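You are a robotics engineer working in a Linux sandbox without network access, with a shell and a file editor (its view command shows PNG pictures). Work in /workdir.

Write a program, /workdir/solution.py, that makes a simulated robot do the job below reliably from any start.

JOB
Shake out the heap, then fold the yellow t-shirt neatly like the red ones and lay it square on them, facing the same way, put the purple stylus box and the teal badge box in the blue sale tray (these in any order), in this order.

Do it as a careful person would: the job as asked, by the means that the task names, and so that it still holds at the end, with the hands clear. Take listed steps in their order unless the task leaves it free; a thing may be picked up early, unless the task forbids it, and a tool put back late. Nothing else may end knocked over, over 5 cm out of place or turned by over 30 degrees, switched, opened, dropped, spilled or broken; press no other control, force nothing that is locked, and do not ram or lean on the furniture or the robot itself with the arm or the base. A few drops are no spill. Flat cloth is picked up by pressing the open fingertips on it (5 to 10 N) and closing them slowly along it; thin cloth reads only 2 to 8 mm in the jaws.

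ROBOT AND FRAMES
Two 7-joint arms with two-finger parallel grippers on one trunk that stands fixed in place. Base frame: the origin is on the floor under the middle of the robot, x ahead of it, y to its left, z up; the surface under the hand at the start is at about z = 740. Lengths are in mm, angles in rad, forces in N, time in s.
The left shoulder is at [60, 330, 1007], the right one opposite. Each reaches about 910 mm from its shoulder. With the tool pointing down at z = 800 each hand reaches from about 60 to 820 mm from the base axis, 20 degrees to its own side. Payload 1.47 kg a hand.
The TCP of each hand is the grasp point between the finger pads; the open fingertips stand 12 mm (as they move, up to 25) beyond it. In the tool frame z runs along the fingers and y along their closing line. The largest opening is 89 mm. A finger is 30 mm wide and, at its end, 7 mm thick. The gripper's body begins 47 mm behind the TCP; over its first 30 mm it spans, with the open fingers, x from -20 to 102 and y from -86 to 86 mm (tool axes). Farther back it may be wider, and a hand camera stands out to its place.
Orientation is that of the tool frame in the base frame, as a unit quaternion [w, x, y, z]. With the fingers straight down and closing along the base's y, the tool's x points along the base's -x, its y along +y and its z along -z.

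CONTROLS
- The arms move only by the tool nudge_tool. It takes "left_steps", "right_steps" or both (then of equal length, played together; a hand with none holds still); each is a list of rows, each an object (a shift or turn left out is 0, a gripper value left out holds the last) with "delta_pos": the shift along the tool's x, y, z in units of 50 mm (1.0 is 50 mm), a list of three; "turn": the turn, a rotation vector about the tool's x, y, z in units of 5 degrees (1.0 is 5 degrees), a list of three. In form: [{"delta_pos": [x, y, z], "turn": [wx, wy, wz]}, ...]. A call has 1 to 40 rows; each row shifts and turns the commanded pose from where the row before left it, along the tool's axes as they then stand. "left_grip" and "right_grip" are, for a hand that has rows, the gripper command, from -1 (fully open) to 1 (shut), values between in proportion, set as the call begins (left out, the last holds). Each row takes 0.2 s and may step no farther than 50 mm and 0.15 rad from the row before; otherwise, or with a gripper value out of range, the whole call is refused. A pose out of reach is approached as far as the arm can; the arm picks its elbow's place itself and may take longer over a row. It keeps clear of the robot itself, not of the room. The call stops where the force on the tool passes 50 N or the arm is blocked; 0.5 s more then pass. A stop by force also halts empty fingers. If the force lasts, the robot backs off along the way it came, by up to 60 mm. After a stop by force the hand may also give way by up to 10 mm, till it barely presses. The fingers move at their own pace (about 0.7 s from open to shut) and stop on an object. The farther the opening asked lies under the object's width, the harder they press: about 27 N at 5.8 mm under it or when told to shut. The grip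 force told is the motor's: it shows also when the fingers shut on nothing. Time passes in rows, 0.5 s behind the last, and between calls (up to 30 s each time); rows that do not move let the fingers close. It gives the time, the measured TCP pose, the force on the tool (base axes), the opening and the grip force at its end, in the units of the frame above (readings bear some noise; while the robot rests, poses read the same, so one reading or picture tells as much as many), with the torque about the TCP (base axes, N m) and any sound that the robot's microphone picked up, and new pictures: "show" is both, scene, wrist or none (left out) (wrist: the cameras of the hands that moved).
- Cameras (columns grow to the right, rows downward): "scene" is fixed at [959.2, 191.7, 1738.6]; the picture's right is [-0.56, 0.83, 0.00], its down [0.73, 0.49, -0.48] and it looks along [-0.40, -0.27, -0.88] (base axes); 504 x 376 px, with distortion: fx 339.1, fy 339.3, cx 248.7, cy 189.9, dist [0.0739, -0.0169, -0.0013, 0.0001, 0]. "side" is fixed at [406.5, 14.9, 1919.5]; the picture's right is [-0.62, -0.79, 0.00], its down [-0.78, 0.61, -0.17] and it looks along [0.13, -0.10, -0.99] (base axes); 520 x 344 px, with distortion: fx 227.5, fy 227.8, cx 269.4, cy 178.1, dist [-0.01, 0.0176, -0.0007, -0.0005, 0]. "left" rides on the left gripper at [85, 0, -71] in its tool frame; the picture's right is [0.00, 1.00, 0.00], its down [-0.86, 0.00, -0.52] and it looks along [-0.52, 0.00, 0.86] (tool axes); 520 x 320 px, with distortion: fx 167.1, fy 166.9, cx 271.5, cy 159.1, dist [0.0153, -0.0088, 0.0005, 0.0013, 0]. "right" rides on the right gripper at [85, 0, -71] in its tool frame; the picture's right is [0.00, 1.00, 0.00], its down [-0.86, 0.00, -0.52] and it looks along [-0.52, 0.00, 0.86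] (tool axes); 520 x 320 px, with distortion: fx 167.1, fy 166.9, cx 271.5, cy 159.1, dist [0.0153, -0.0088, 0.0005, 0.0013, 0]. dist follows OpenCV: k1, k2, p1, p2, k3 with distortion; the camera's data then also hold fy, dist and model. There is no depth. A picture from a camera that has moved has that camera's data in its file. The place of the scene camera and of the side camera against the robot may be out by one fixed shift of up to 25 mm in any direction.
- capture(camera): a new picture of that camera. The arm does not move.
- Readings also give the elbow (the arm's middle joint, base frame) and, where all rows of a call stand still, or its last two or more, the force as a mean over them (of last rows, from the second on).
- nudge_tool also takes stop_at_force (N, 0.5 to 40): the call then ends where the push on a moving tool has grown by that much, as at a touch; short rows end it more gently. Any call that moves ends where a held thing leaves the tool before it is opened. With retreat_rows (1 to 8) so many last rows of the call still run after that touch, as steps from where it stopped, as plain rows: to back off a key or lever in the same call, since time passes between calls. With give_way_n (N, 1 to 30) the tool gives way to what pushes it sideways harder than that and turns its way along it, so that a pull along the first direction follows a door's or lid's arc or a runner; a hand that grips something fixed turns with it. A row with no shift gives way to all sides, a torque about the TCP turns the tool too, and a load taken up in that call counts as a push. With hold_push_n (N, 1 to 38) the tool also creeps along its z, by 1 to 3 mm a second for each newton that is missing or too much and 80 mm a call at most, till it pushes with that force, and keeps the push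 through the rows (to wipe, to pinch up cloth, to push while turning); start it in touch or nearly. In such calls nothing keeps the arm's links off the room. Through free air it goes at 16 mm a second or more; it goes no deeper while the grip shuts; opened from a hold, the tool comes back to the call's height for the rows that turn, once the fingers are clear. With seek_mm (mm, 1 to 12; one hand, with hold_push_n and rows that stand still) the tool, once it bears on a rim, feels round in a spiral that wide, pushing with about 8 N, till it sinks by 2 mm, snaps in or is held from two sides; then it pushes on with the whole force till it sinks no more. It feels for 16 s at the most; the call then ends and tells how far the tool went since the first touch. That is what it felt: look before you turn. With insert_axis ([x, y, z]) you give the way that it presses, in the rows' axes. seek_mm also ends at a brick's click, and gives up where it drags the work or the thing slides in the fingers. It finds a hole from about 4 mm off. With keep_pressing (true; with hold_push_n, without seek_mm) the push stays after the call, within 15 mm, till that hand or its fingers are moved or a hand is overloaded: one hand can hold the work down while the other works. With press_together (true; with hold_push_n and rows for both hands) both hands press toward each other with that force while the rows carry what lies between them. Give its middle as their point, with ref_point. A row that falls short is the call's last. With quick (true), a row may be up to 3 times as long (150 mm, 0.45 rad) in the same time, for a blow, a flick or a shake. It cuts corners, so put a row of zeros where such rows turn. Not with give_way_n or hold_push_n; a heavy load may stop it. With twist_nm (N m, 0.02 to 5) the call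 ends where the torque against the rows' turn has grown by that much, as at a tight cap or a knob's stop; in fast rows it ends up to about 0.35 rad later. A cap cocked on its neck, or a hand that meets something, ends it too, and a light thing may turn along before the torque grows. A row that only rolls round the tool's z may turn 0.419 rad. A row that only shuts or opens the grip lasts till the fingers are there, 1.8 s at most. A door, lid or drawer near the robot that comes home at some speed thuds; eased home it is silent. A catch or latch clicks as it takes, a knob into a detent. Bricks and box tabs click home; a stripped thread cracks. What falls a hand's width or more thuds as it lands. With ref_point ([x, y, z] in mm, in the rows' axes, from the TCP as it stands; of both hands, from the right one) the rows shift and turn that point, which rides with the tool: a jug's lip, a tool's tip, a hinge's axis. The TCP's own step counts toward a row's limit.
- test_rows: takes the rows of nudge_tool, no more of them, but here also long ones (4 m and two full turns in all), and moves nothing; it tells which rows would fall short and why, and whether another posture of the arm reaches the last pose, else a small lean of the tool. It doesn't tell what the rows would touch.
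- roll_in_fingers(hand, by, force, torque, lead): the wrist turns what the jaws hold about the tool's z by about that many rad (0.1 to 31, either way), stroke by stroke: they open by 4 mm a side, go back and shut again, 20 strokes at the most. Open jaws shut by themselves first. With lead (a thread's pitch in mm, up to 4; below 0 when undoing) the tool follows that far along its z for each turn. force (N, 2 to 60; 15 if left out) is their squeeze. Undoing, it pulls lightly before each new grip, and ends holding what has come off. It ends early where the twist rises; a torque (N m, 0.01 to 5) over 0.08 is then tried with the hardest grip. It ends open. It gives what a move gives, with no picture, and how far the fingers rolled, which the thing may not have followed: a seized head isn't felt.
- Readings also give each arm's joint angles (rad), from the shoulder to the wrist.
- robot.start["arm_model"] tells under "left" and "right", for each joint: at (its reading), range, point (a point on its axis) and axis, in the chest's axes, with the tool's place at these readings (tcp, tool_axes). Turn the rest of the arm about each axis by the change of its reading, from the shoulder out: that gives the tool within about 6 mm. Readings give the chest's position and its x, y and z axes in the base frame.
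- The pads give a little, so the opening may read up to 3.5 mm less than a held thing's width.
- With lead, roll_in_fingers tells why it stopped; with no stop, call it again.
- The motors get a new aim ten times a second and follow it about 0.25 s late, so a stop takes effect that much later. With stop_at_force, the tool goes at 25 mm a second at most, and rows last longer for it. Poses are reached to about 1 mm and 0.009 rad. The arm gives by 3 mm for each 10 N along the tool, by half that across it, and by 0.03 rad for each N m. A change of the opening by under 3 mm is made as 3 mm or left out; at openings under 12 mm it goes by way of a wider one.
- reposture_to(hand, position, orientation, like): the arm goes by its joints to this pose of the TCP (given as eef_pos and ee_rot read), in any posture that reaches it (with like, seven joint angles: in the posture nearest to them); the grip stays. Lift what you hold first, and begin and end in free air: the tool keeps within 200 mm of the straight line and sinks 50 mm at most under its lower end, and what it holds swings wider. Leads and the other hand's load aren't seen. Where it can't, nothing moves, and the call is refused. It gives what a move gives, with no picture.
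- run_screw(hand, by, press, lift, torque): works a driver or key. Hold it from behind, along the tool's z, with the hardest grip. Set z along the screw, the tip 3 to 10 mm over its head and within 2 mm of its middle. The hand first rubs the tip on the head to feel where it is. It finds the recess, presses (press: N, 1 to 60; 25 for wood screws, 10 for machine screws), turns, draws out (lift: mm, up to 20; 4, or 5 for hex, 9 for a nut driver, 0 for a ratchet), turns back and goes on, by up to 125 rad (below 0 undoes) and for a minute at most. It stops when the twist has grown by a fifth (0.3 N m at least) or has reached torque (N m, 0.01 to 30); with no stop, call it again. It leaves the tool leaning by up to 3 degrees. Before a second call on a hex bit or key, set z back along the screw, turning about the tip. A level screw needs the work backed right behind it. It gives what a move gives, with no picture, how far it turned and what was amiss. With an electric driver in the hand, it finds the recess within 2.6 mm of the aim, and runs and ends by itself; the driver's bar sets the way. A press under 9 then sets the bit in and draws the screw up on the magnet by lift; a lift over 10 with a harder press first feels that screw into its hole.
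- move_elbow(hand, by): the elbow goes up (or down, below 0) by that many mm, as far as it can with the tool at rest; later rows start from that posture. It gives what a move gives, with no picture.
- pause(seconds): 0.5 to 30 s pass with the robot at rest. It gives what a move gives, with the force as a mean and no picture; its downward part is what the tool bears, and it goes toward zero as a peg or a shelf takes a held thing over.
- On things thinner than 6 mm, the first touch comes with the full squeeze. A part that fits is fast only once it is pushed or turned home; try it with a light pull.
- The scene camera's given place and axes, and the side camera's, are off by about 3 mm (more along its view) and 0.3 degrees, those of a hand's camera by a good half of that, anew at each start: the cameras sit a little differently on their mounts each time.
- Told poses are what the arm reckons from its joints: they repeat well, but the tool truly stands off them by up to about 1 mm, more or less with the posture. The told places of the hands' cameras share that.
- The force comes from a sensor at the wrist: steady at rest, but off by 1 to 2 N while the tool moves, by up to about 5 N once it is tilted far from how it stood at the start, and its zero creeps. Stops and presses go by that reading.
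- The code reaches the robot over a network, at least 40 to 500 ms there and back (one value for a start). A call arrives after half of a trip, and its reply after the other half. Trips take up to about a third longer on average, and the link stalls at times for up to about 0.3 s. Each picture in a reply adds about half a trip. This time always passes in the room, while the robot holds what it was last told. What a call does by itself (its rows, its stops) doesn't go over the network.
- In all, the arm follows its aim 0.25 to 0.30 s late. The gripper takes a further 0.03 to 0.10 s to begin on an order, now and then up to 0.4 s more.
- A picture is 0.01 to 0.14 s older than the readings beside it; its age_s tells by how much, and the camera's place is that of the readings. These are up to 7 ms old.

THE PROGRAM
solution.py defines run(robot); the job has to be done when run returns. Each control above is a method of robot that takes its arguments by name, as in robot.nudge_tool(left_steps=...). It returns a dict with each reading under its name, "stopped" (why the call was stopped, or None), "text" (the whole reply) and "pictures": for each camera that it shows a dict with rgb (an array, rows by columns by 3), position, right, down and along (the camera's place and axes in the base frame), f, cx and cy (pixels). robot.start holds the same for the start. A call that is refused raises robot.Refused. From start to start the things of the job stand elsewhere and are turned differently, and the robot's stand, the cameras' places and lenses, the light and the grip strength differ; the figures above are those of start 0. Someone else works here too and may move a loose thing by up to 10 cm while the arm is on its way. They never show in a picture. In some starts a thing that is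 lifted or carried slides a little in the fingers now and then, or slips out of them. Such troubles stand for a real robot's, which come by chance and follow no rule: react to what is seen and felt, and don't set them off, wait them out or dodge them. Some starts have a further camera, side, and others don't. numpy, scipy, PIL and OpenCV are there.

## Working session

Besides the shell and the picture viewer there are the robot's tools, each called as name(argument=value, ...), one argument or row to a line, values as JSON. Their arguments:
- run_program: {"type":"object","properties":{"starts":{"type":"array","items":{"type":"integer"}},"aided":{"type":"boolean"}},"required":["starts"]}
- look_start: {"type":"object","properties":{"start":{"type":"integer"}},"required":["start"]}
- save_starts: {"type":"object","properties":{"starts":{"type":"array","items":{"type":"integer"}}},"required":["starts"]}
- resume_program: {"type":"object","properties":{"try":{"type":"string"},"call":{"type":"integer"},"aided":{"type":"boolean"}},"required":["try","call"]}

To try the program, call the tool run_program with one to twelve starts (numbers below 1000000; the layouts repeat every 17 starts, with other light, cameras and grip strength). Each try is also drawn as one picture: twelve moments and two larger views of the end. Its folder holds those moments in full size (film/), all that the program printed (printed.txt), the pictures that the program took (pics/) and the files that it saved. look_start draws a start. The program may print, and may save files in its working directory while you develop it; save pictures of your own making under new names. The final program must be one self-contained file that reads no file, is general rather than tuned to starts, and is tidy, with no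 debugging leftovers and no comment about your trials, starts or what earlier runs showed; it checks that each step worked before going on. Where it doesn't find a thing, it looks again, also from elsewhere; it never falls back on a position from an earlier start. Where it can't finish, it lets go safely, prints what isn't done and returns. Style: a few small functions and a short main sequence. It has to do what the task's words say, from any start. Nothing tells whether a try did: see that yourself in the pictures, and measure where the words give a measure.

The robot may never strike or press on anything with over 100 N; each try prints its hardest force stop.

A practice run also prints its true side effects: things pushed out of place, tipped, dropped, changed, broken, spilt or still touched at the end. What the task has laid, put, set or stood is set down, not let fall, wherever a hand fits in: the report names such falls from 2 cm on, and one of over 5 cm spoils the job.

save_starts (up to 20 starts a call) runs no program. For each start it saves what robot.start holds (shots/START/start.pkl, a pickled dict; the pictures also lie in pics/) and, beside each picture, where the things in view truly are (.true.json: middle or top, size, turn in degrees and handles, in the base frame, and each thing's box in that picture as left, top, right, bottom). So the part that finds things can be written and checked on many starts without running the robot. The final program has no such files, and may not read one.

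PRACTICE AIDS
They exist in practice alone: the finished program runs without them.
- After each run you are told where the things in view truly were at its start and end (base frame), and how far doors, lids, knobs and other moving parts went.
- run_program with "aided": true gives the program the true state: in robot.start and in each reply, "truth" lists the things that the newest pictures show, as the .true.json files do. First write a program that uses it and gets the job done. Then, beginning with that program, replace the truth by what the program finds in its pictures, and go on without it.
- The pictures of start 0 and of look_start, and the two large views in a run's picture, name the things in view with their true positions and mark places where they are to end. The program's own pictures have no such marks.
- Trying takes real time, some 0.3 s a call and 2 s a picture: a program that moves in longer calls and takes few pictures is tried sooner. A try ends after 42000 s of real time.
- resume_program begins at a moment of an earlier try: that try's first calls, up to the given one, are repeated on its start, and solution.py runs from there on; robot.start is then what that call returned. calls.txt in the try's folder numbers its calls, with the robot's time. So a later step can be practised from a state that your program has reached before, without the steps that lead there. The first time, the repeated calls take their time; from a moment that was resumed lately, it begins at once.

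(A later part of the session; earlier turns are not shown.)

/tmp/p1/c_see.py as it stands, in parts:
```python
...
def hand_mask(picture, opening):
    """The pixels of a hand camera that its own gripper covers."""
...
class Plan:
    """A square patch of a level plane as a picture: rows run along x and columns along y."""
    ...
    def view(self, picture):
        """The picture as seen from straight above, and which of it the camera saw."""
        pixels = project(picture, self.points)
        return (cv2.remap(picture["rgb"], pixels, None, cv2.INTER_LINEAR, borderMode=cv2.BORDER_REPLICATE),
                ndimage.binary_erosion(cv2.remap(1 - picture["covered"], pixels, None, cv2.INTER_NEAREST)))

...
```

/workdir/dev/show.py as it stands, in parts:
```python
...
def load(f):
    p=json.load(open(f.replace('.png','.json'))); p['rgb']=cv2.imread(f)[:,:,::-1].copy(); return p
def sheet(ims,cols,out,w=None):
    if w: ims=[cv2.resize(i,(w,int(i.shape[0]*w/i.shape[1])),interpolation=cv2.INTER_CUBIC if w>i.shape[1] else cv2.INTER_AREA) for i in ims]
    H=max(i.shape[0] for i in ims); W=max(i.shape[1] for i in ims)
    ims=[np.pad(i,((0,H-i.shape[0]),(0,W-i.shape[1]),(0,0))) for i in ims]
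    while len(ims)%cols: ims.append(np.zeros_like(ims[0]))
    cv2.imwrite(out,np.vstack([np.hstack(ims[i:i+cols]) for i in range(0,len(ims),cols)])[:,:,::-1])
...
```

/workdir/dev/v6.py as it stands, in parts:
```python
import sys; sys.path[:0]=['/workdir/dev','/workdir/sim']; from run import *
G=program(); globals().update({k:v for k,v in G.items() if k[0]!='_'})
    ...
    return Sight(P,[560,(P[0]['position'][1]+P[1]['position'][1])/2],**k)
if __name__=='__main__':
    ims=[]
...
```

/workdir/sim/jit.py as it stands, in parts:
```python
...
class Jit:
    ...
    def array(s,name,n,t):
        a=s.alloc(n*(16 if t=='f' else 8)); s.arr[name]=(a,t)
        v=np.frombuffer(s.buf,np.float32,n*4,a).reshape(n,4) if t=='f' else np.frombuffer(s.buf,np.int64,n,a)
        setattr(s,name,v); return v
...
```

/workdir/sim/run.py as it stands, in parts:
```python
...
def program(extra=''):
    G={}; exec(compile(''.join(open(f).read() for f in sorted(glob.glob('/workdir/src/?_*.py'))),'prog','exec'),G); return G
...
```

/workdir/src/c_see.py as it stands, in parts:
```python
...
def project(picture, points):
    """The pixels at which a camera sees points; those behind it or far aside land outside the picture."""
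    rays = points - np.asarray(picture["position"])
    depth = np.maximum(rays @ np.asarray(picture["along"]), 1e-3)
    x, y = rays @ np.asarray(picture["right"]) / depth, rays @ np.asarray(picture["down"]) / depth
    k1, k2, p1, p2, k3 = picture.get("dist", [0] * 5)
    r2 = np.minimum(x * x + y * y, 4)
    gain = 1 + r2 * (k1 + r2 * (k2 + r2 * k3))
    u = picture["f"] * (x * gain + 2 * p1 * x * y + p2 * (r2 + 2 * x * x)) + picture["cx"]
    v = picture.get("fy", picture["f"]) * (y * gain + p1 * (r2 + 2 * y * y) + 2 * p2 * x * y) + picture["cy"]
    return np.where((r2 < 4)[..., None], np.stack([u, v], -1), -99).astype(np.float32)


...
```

View /workdir/view/a.png

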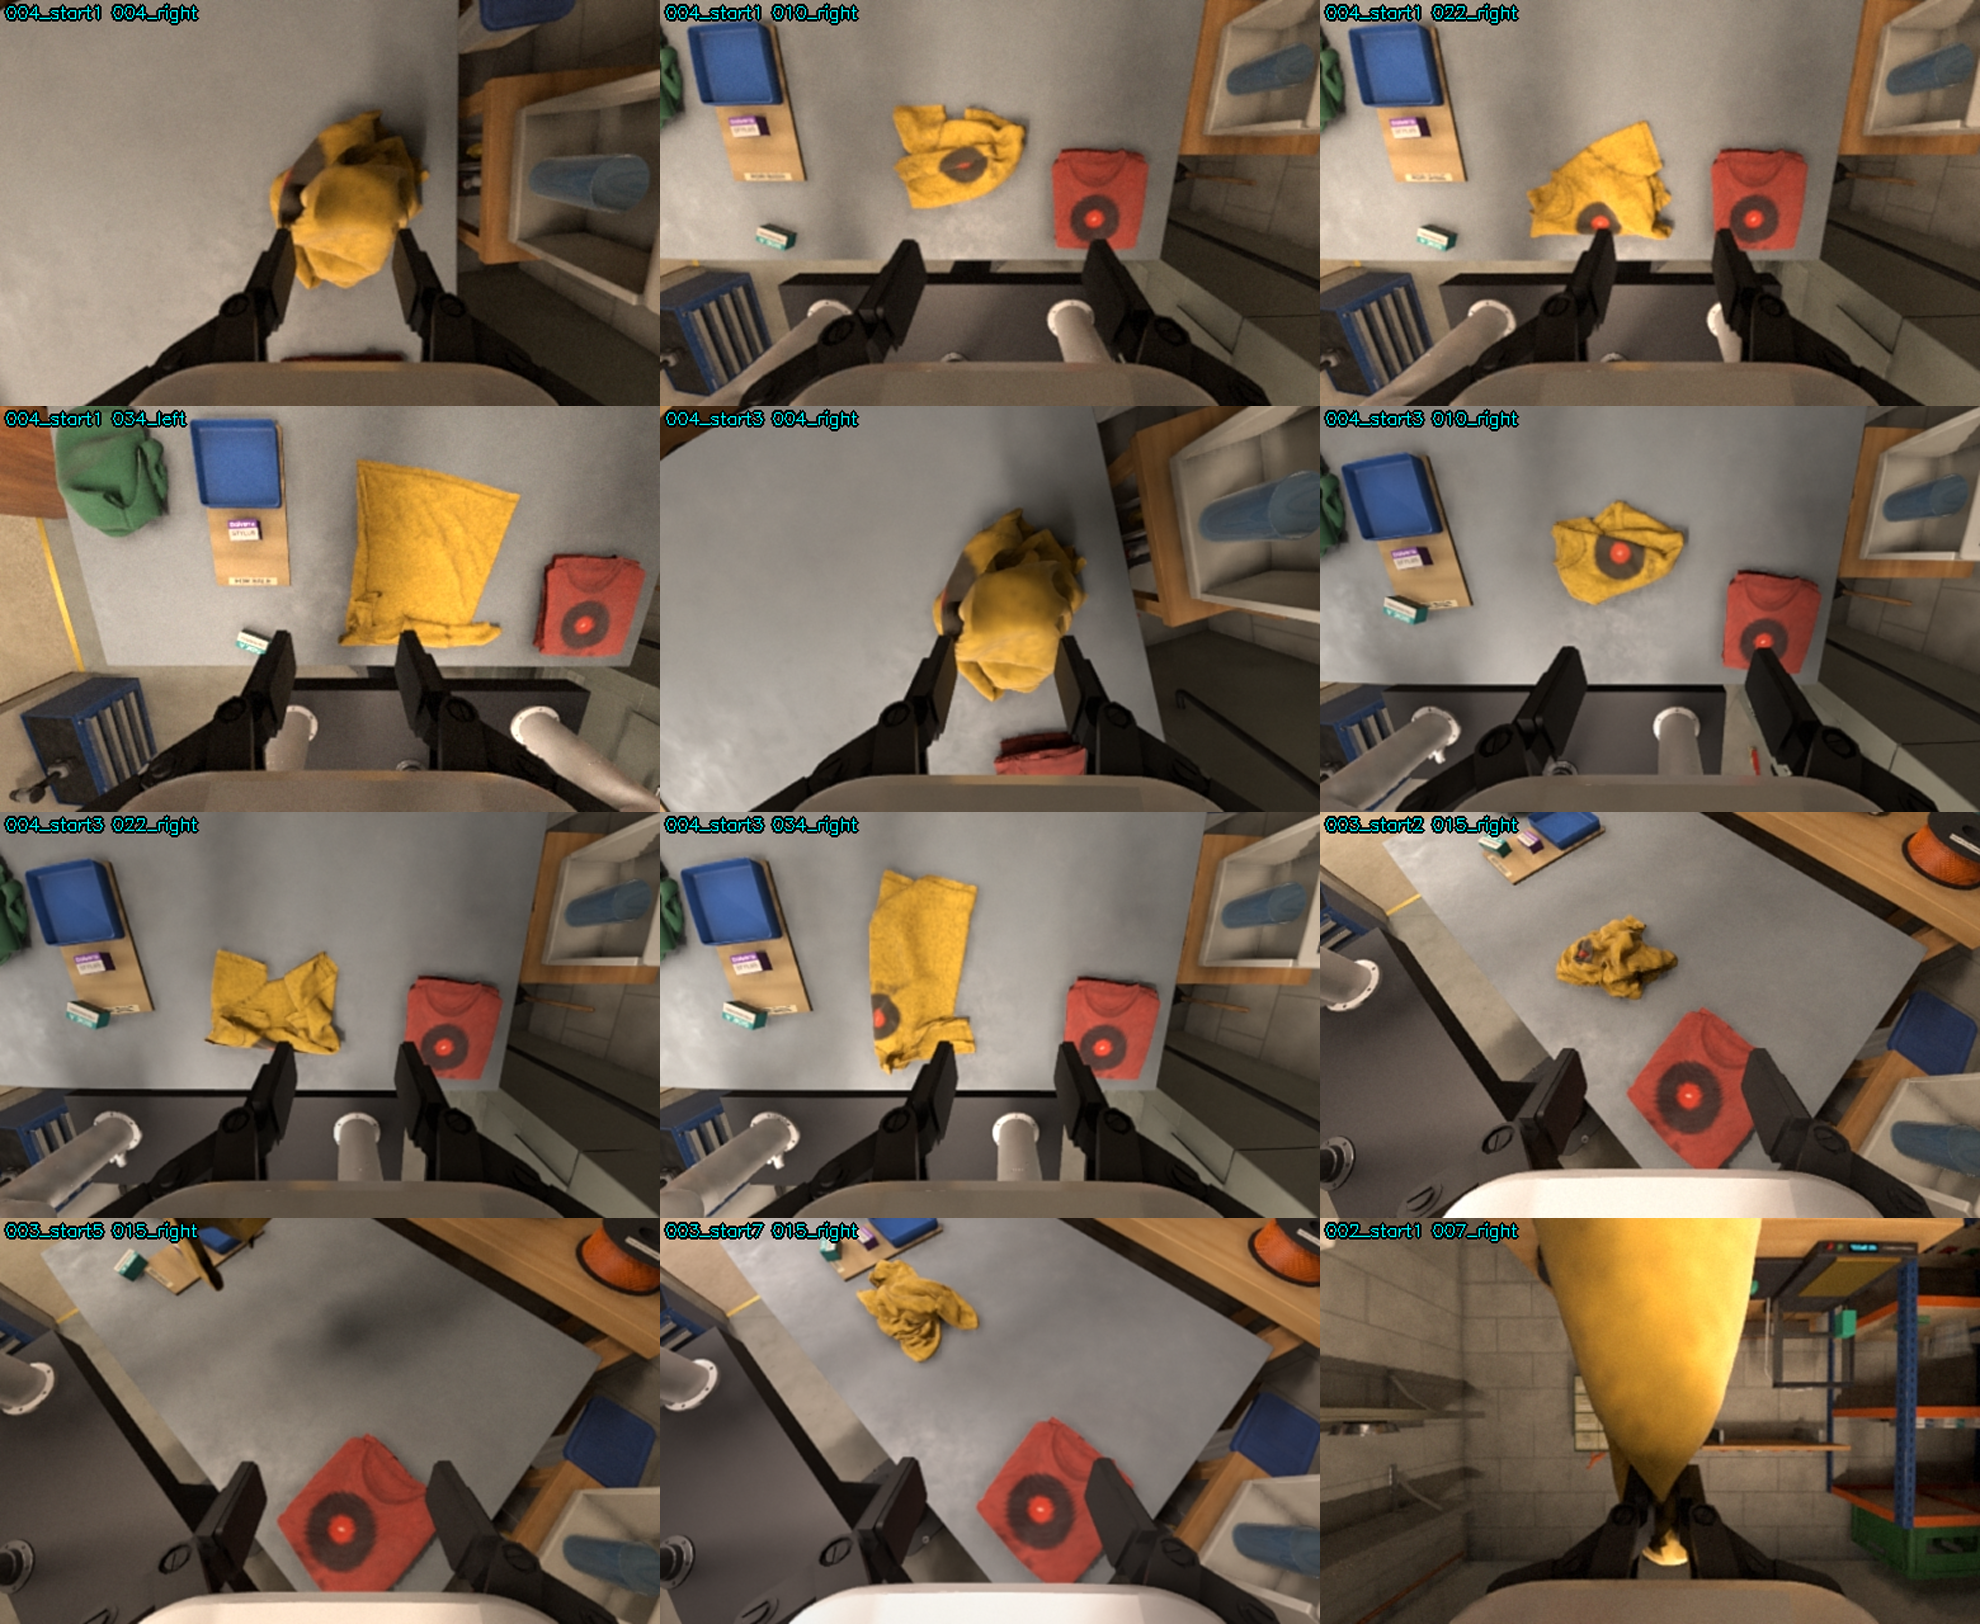

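```bash
cd /workdir; python3 - <<'E'
import json,glob,numpy as np
for k in range(17):
    T={}
    for f in glob.glob(f'shots/{k}/pics/*.true.json'):
        for t in json.load(open(f))['things']: T[t['name']]=t
    y=T['yellow t-shirt']; c=np.array(y['centre'][:2]); P=np.array(y['own_corners']+[y['neck']])[:,:2]-c
    a=np.arctan2(P[4,1],P[4,0]); R=np.array([[np.cos(a),-np.sin(a)],[np.sin(a),np.cos(a)]])
    print(k,c,round(np.degrees(a)),(P@R).round().astype(int).tolist(),y['top_z'],[n for n in T if n not in('yellow t-shirt','sale tray','folded red t-shirt')][:8] if k<2 else '')
E
cat src_v1/c_shape.py | head -150
```

```text
0 [ 711. -528.] -32 [[-72, -36], [-15, 17], [63, -78], [-89, 33], [107, 0]] 867.0 ['purple stylus box', 'teal badge box', 'sale board']
1 [ 751. -399.] -22 [[-72, -36], [-15, 18], [62, -77], [-88, 34], [107, 0]] 867.0 ['purple stylus box', 'teal badge box']
2 [ 781. -376.] -46 [[-73, -35], [-15, 17], [63, -78], [-89, 35], [106, 0]] 867.0 
3 [ 673. -539.] -21 [[-72, -35], [-15, 18], [63, -78], [-88, 35], [107, 0]] 867.0 
4 [ 675. -559.] -21 [[-72, -35], [-15, 18], [63, -78], [-88, 35], [107, 0]] 867.0 
5 [ 710. -351.] -40 [[-73, -34], [-15, 18], [62, -78], [-88, 35], [107, 0]] 868.0 
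6 [ 790. -454.] -16 [[-72, -36], [-15, 18], [63, -78], [-88, 33], [107, 0]] 868.0 
7 [ 777. -361.] -32 [[-72, -36], [-15, 17], [63, -78], [-89, 33], [107, 0]] 867.0 
8 [ 753. -395.] -42 [[-73, -36], [-15, 17], [63, -78], [-89, 33], [106, 0]] 867.0 
9 [ 721. -350.] -10 [[-73, -35], [-15, 18], [62, -78], [-89, 35], [107, 0]] 867.0 
10 [ 725. -372.] -6 [[-72, -35], [-15, 17], [63, -78], [-88, 34], [107, 0]] 867.0 
11 [ 695. -541.] -9 [[-73, -35], [-15, 18], [62, -77], [-89, 34], [106, 0]] 868.0 
12 [ 729. -388.] -53 [[-72, -36], [-15, 17], [63, -78], [-88, 34], [106, 0]] 867.0 
13 [ 783. -328.] -54 [[-72, -36], [-15, 17], [63, -77], [-88, 34], [107, 0]] 868.0 
14 [ 775. -324.] -50 [[-72, -37], [-15, 17], [63, -79], [-89, 33], [106, 0]] 868.0 
15 [ 751. -345.] -6 [[-72, -36], [-15, 17], [63, -77], [-88, 33], [107, 0]] 867.0 
16 [ 750. -332.] -13 [[-72, -35], [-14, 18], [63, -78], [-88, 35], [107, 0]] 868.0 

# ---------------------------------------------------------------- the shirt's shape

# The cut of one half of the shirt, as (across, up from the hem).
HEM, ARMPIT, CUFF_LOW, CUFF_TOP, NECK, NAPE = np.array([(174, 0), (172, 287), (226, 264), (272, 362), (52, 467), (0, 453)], float)
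CUT = np.array([HEM, ARMPIT, CUFF_LOW, CUFF_TOP, NECK, NAPE] + [p * [-1, 1] for p in (NECK, CUFF_TOP, CUFF_LOW, ARMPIT, HEM)])
PRINT = np.array([0.0, 317.0])


def border(polygon, step=8.0):
    """Evenly spaced points along a polygon, and the outward direction at each."""
    points, normals = [], []
    for a, b in zip(polygon, np.roll(polygon, -1, 0)):
        count = max(1, round(distance(a, b) / step))
        points.extend(a + (np.arange(count)[:, None] + 0.5) / count * (b - a))
        normals.extend([-across(unit(b - a))] * count)
    return np.array(points), np.array(normals)


class Crease:
    """A straight fold through two points, with the cloth on the side of a third."""

    def __init__(self, a, b, inside):
        self.point, self.normal = (a + b) / 2, across(unit(b - a))
        self.normal *= np.sign((inside - a) @ self.normal)

    def depth(self, points):
        return (points - self.point) @ self.normal

    def folded(self, points):
        return points - 2 * np.minimum(self.depth(points), 0)[..., None] * self.normal


class Shirt:
    """The cut, placed on the table so that it explains most of the outline seen; it may be folded at one crease."""
    EDGE, NORMALS = border(CUT)

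    def __init__(self, sight, crease=None):
        self.sight, self.crease = sight, crease
        fits = [optimize.minimize(self.misfit, guess, method="Nelder-Mead",
                                  options=dict(initial_simplex=guess + np.vstack([np.zeros(3), np.diag([8, 8, 2])]), xatol=0.3, fatol=0.002))
                for guess in self.guesses()]
        best = min(fits, key=lambda fit: fit.fun)
        self.score = -self.misfit(best.x)

    def guesses(self, step=6.0, count=6):
        plan = Plan(self.crease.point if self.crease else self.sight.middle, 1500, 0, step)
        cloth = np.clip(0.5 - self.sight.gap(self.folded(plan.points[..., :2])) / 16, 0, 1).astype(np.float32)
        found = []
        for angle in range(0, 360, 4):
            self.centre, self.angle = np.zeros(2), angle
            stencil = cv2.fillPoly(np.zeros((111, 111), np.float32), [np.round((self.flat(CUT)[:, ::-1] / step + 55) * 16).astype(np.int32)], 1, shift=4)
            scores = cv2.matchTemplate(cloth, stencil - 0.93 * cv2.GaussianBlur(stencil, (0, 0), 2), cv2.TM_CCORR)
            found.append((scores.max(), *(plan.origin + step * (np.array(np.unravel_index(scores.argmax(), scores.shape)) + 55)), angle))
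        found = np.array(found)
        peaks = found[found[:, 0] == ndimage.maximum_filter1d(found[:, 0], 3, mode="wrap")]
        return peaks[np.argsort(-peaks[:, 0])[:count * (2 if self.crease else 1)], 1:]

    def misfit(self, placing):
        self.centre, self.angle = placing[:2], placing[2]
        return 0.7 * np.clip(self.sight.gap(self.at(self.EDGE)) / 40, 0, 1).mean() - self.matches().mean()

    def matches(self):
        """For each point of the cut's edge, how well the outline follows it there, from 0 to 1."""
        inner, on, outer = (self.sight.gap(self.at(self.EDGE + offset * self.NORMALS)) for offset in (-6, 0, 6))
        return np.exp(-(on / 11) ** 2) * np.clip((outer - inner) / 12, 0, 1) ** 2

    @property
    def up(self):
        return toward(self.angle)

    def flat(self, points):
        return self.centre + (np.asarray(points) - [0, 234]) @ np.array([across(self.up), self.up])

    def folded(self, points):
        return self.crease.folded(points) if self.crease else points

    def at(self, points):
        """Where points of the cut lie on the table."""
        return self.folded(self.flat(points))

    def local(self, points):
        return (np.asarray(points) - self.centre) @ np.array([across(self.up), self.up]).T + [0, 234]
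```

```bash
cd /workdir; cat > dev/plan.py <<'E'
import sys; sys.path[:0]=['/workdir/dev','/workdir/sim']; from run import *
G=program(); globals().update({k:v for k,v in G.items() if k[0]!='_'})
def planview(f,mid=(510,20),size=600,h=6,step=1.0):
    P=[load(q) for q in(f,f.replace('left','right')) if os.path.exists(q)] if 'left' in f else [load(f)]
    pl=Plan(mid,size,h,step); V=[]
    for p in P: p['covered']=hand_mask(p,89); V.append(pl.view(p))
    im=V[0][0] if len(V)==1 else np.where((V[0][1]&((pl.y>np.mean([p['position'][1] for p in P]))|~V[1][1]))[...,None],V[0][0],V[1][0])
    im=np.ascontiguousarray(im[::-1,::-1]); n=im.shape[0]
    for v in range(-1000,1100,50):
        r=n-1-int((v-pl.origin[0])/step); c=n-1-int((v-pl.origin[1])/step)
        if 0<=r<n: cv2.line(im,(0,r),(8,r),(0,255,255)); cv2.putText(im,str(v),(10,r+3),0,0.3,(0,255,255))
        if 0<=c<n: cv2.line(im,(c,n),(c,n-8),(0,255,255)); cv2.putText(im,str(v),(c-10,n-10),0,0.3,(0,255,255))
    return lab(im,f.split('/')[-3]+' '+os.path.basename(f)[:3])
if __name__=='__main__':
    cols=int(sys.argv[1]); mid=eval(sys.argv[2]); size=int(sys.argv[3]); step=float(sys.argv[4])
    sheet([planview(f,mid,size,step=step) for f in sys.argv[5:]],cols,'/workdir/view/a.png')
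E
python3 dev/plan.py 3 510,20 620 1 runs/009_start1/pics/{046,053,060,067,074,080}_left.png; head -14 runs/009_start1/log.txt | cut -c1-250; python3 -c "
import json
for t in json.load(open('shots/1/pics/000_scene.true.json'))['things']:
    if 'red' in t['name']: print(t)"
```

```text
1 14:25 unwind rows=0 t=77.9 real=6 L[450,330,1050] F[0,0,0] w57.9 R[451,-150,1149] F[2,1,0] w58.2
      {'centre': [440,32,747],'corners': [[309,201,777],[310,-170,741],[637,-175,742],[706,169,746]],'top_z': 786,'own_corners': [[706,169,746],[637,-175,742],[345,-181,760],[397,128,769]],'lies_open': 0.69,'neck': [354,101,751]}
2 14:25 unwind rows=0 t=80.2 real=8 L[450,330,1050] F[0,0,0] w57.9 R[450,-329,1050] F[0,0,0] w58.2
      {'centre': [440,32,747],'corners': [[309,201,777],[310,-170,741],[637,-175,742],[706,169,746]],'top_z': 786,'own_corners': [[706,169,746],[637,-175,742],[345,-181,760],[397,128,769]],'lies_open': 0.69,'neck': [354,101,751]}
3 14:25 photograph<search<find_pile rows=4 t=82.5 real=9 R[375,-400,1076] F[3,1,-1] w89.0
      {'centre': [440,32,747],'corners': [[309,201,777],[310,-170,741],[637,-175,742],[706,169,746]],'top_z': 786,'own_corners': [[706,169,746],[637,-175,742],[345,-181,760],[397,128,769]],'lies_open': 0.69,'neck': [354,101,751]}
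4 14:25 photograph<search<find_tray rows=4 t=84.1 real=6 L[374,400,1076] F[1,0,-1] w89.0
      {'centre': [440,32,747],'corners': [[309,201,777],[310,-170,741],[637,-175,742],[706,169,746]],'top_z': 786,'own_corners': [[706,169,746],[637,-175,742],[345,-181,760],[397,128,769]],'lies_open': 0.69,'neck': [354,101,751]}
block [ 396. -364.] 0.8 217x196 255.86299604200576 30.397530295762067 31.095060591524145
5 14:25 photograph<look_at_shirt rows=5 t=86.0 real=9 L[459,161,1150] F[0,0,-1] w89.0 R[459,-99,1149] F[2,1,-1] w89.0
      {'centre': [440,32,747],'corners': [[309,201,777],[310,-170,741],[637,-175,742],[706,169,746]],'top_z': 786,'own_corners': [[706,169,746],[637,-175,742],[345,-181,760],[397,128,769]],'lies_open': 0.69,'neck': [354,101,751]}
shirt [668.  -5.] 168.2 score 0.28 flat False print False cuffs [-128.  297.] [238. 289.]
6 14:25 pinch<lay_from_hem rows=8 t=88.6 real=19 L[694,146,766] F[0,0,1] w44.5 R[632,-154,766] F[0,0,4] w44.8
      {'centre': [440,32,747],'corners': [[309,201,777],[310,-170,741],[636,-176,745],[702,170,742]],'top_z': 786,'own_corners': [[702,170,742],[636,-176,745],[345,-181,760],[397,128,769]],'lies_open': 0.69,'neck': [354,101,751]}
{'name': 'folded red t-shirt', 'centre': [395.0, -360.0, 771.0], 'size': [215.0, 244.0, 21.0], 'yaw': -88.0, 'tilt': 0, 'foot_top_z': [761.0, 781.0], 'box': [92, 169, 165, 233]}
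{'name': 'folded red t-shirt', 'centre': [405.0, -367.0, 750.0], 'size': [215.0, 244.0, 21.0], 'yaw': -91.0, 'tilt': 0, 'foot_top_z': [738.0, 762.0], 'box': [92, 177, 163, 238]}
```

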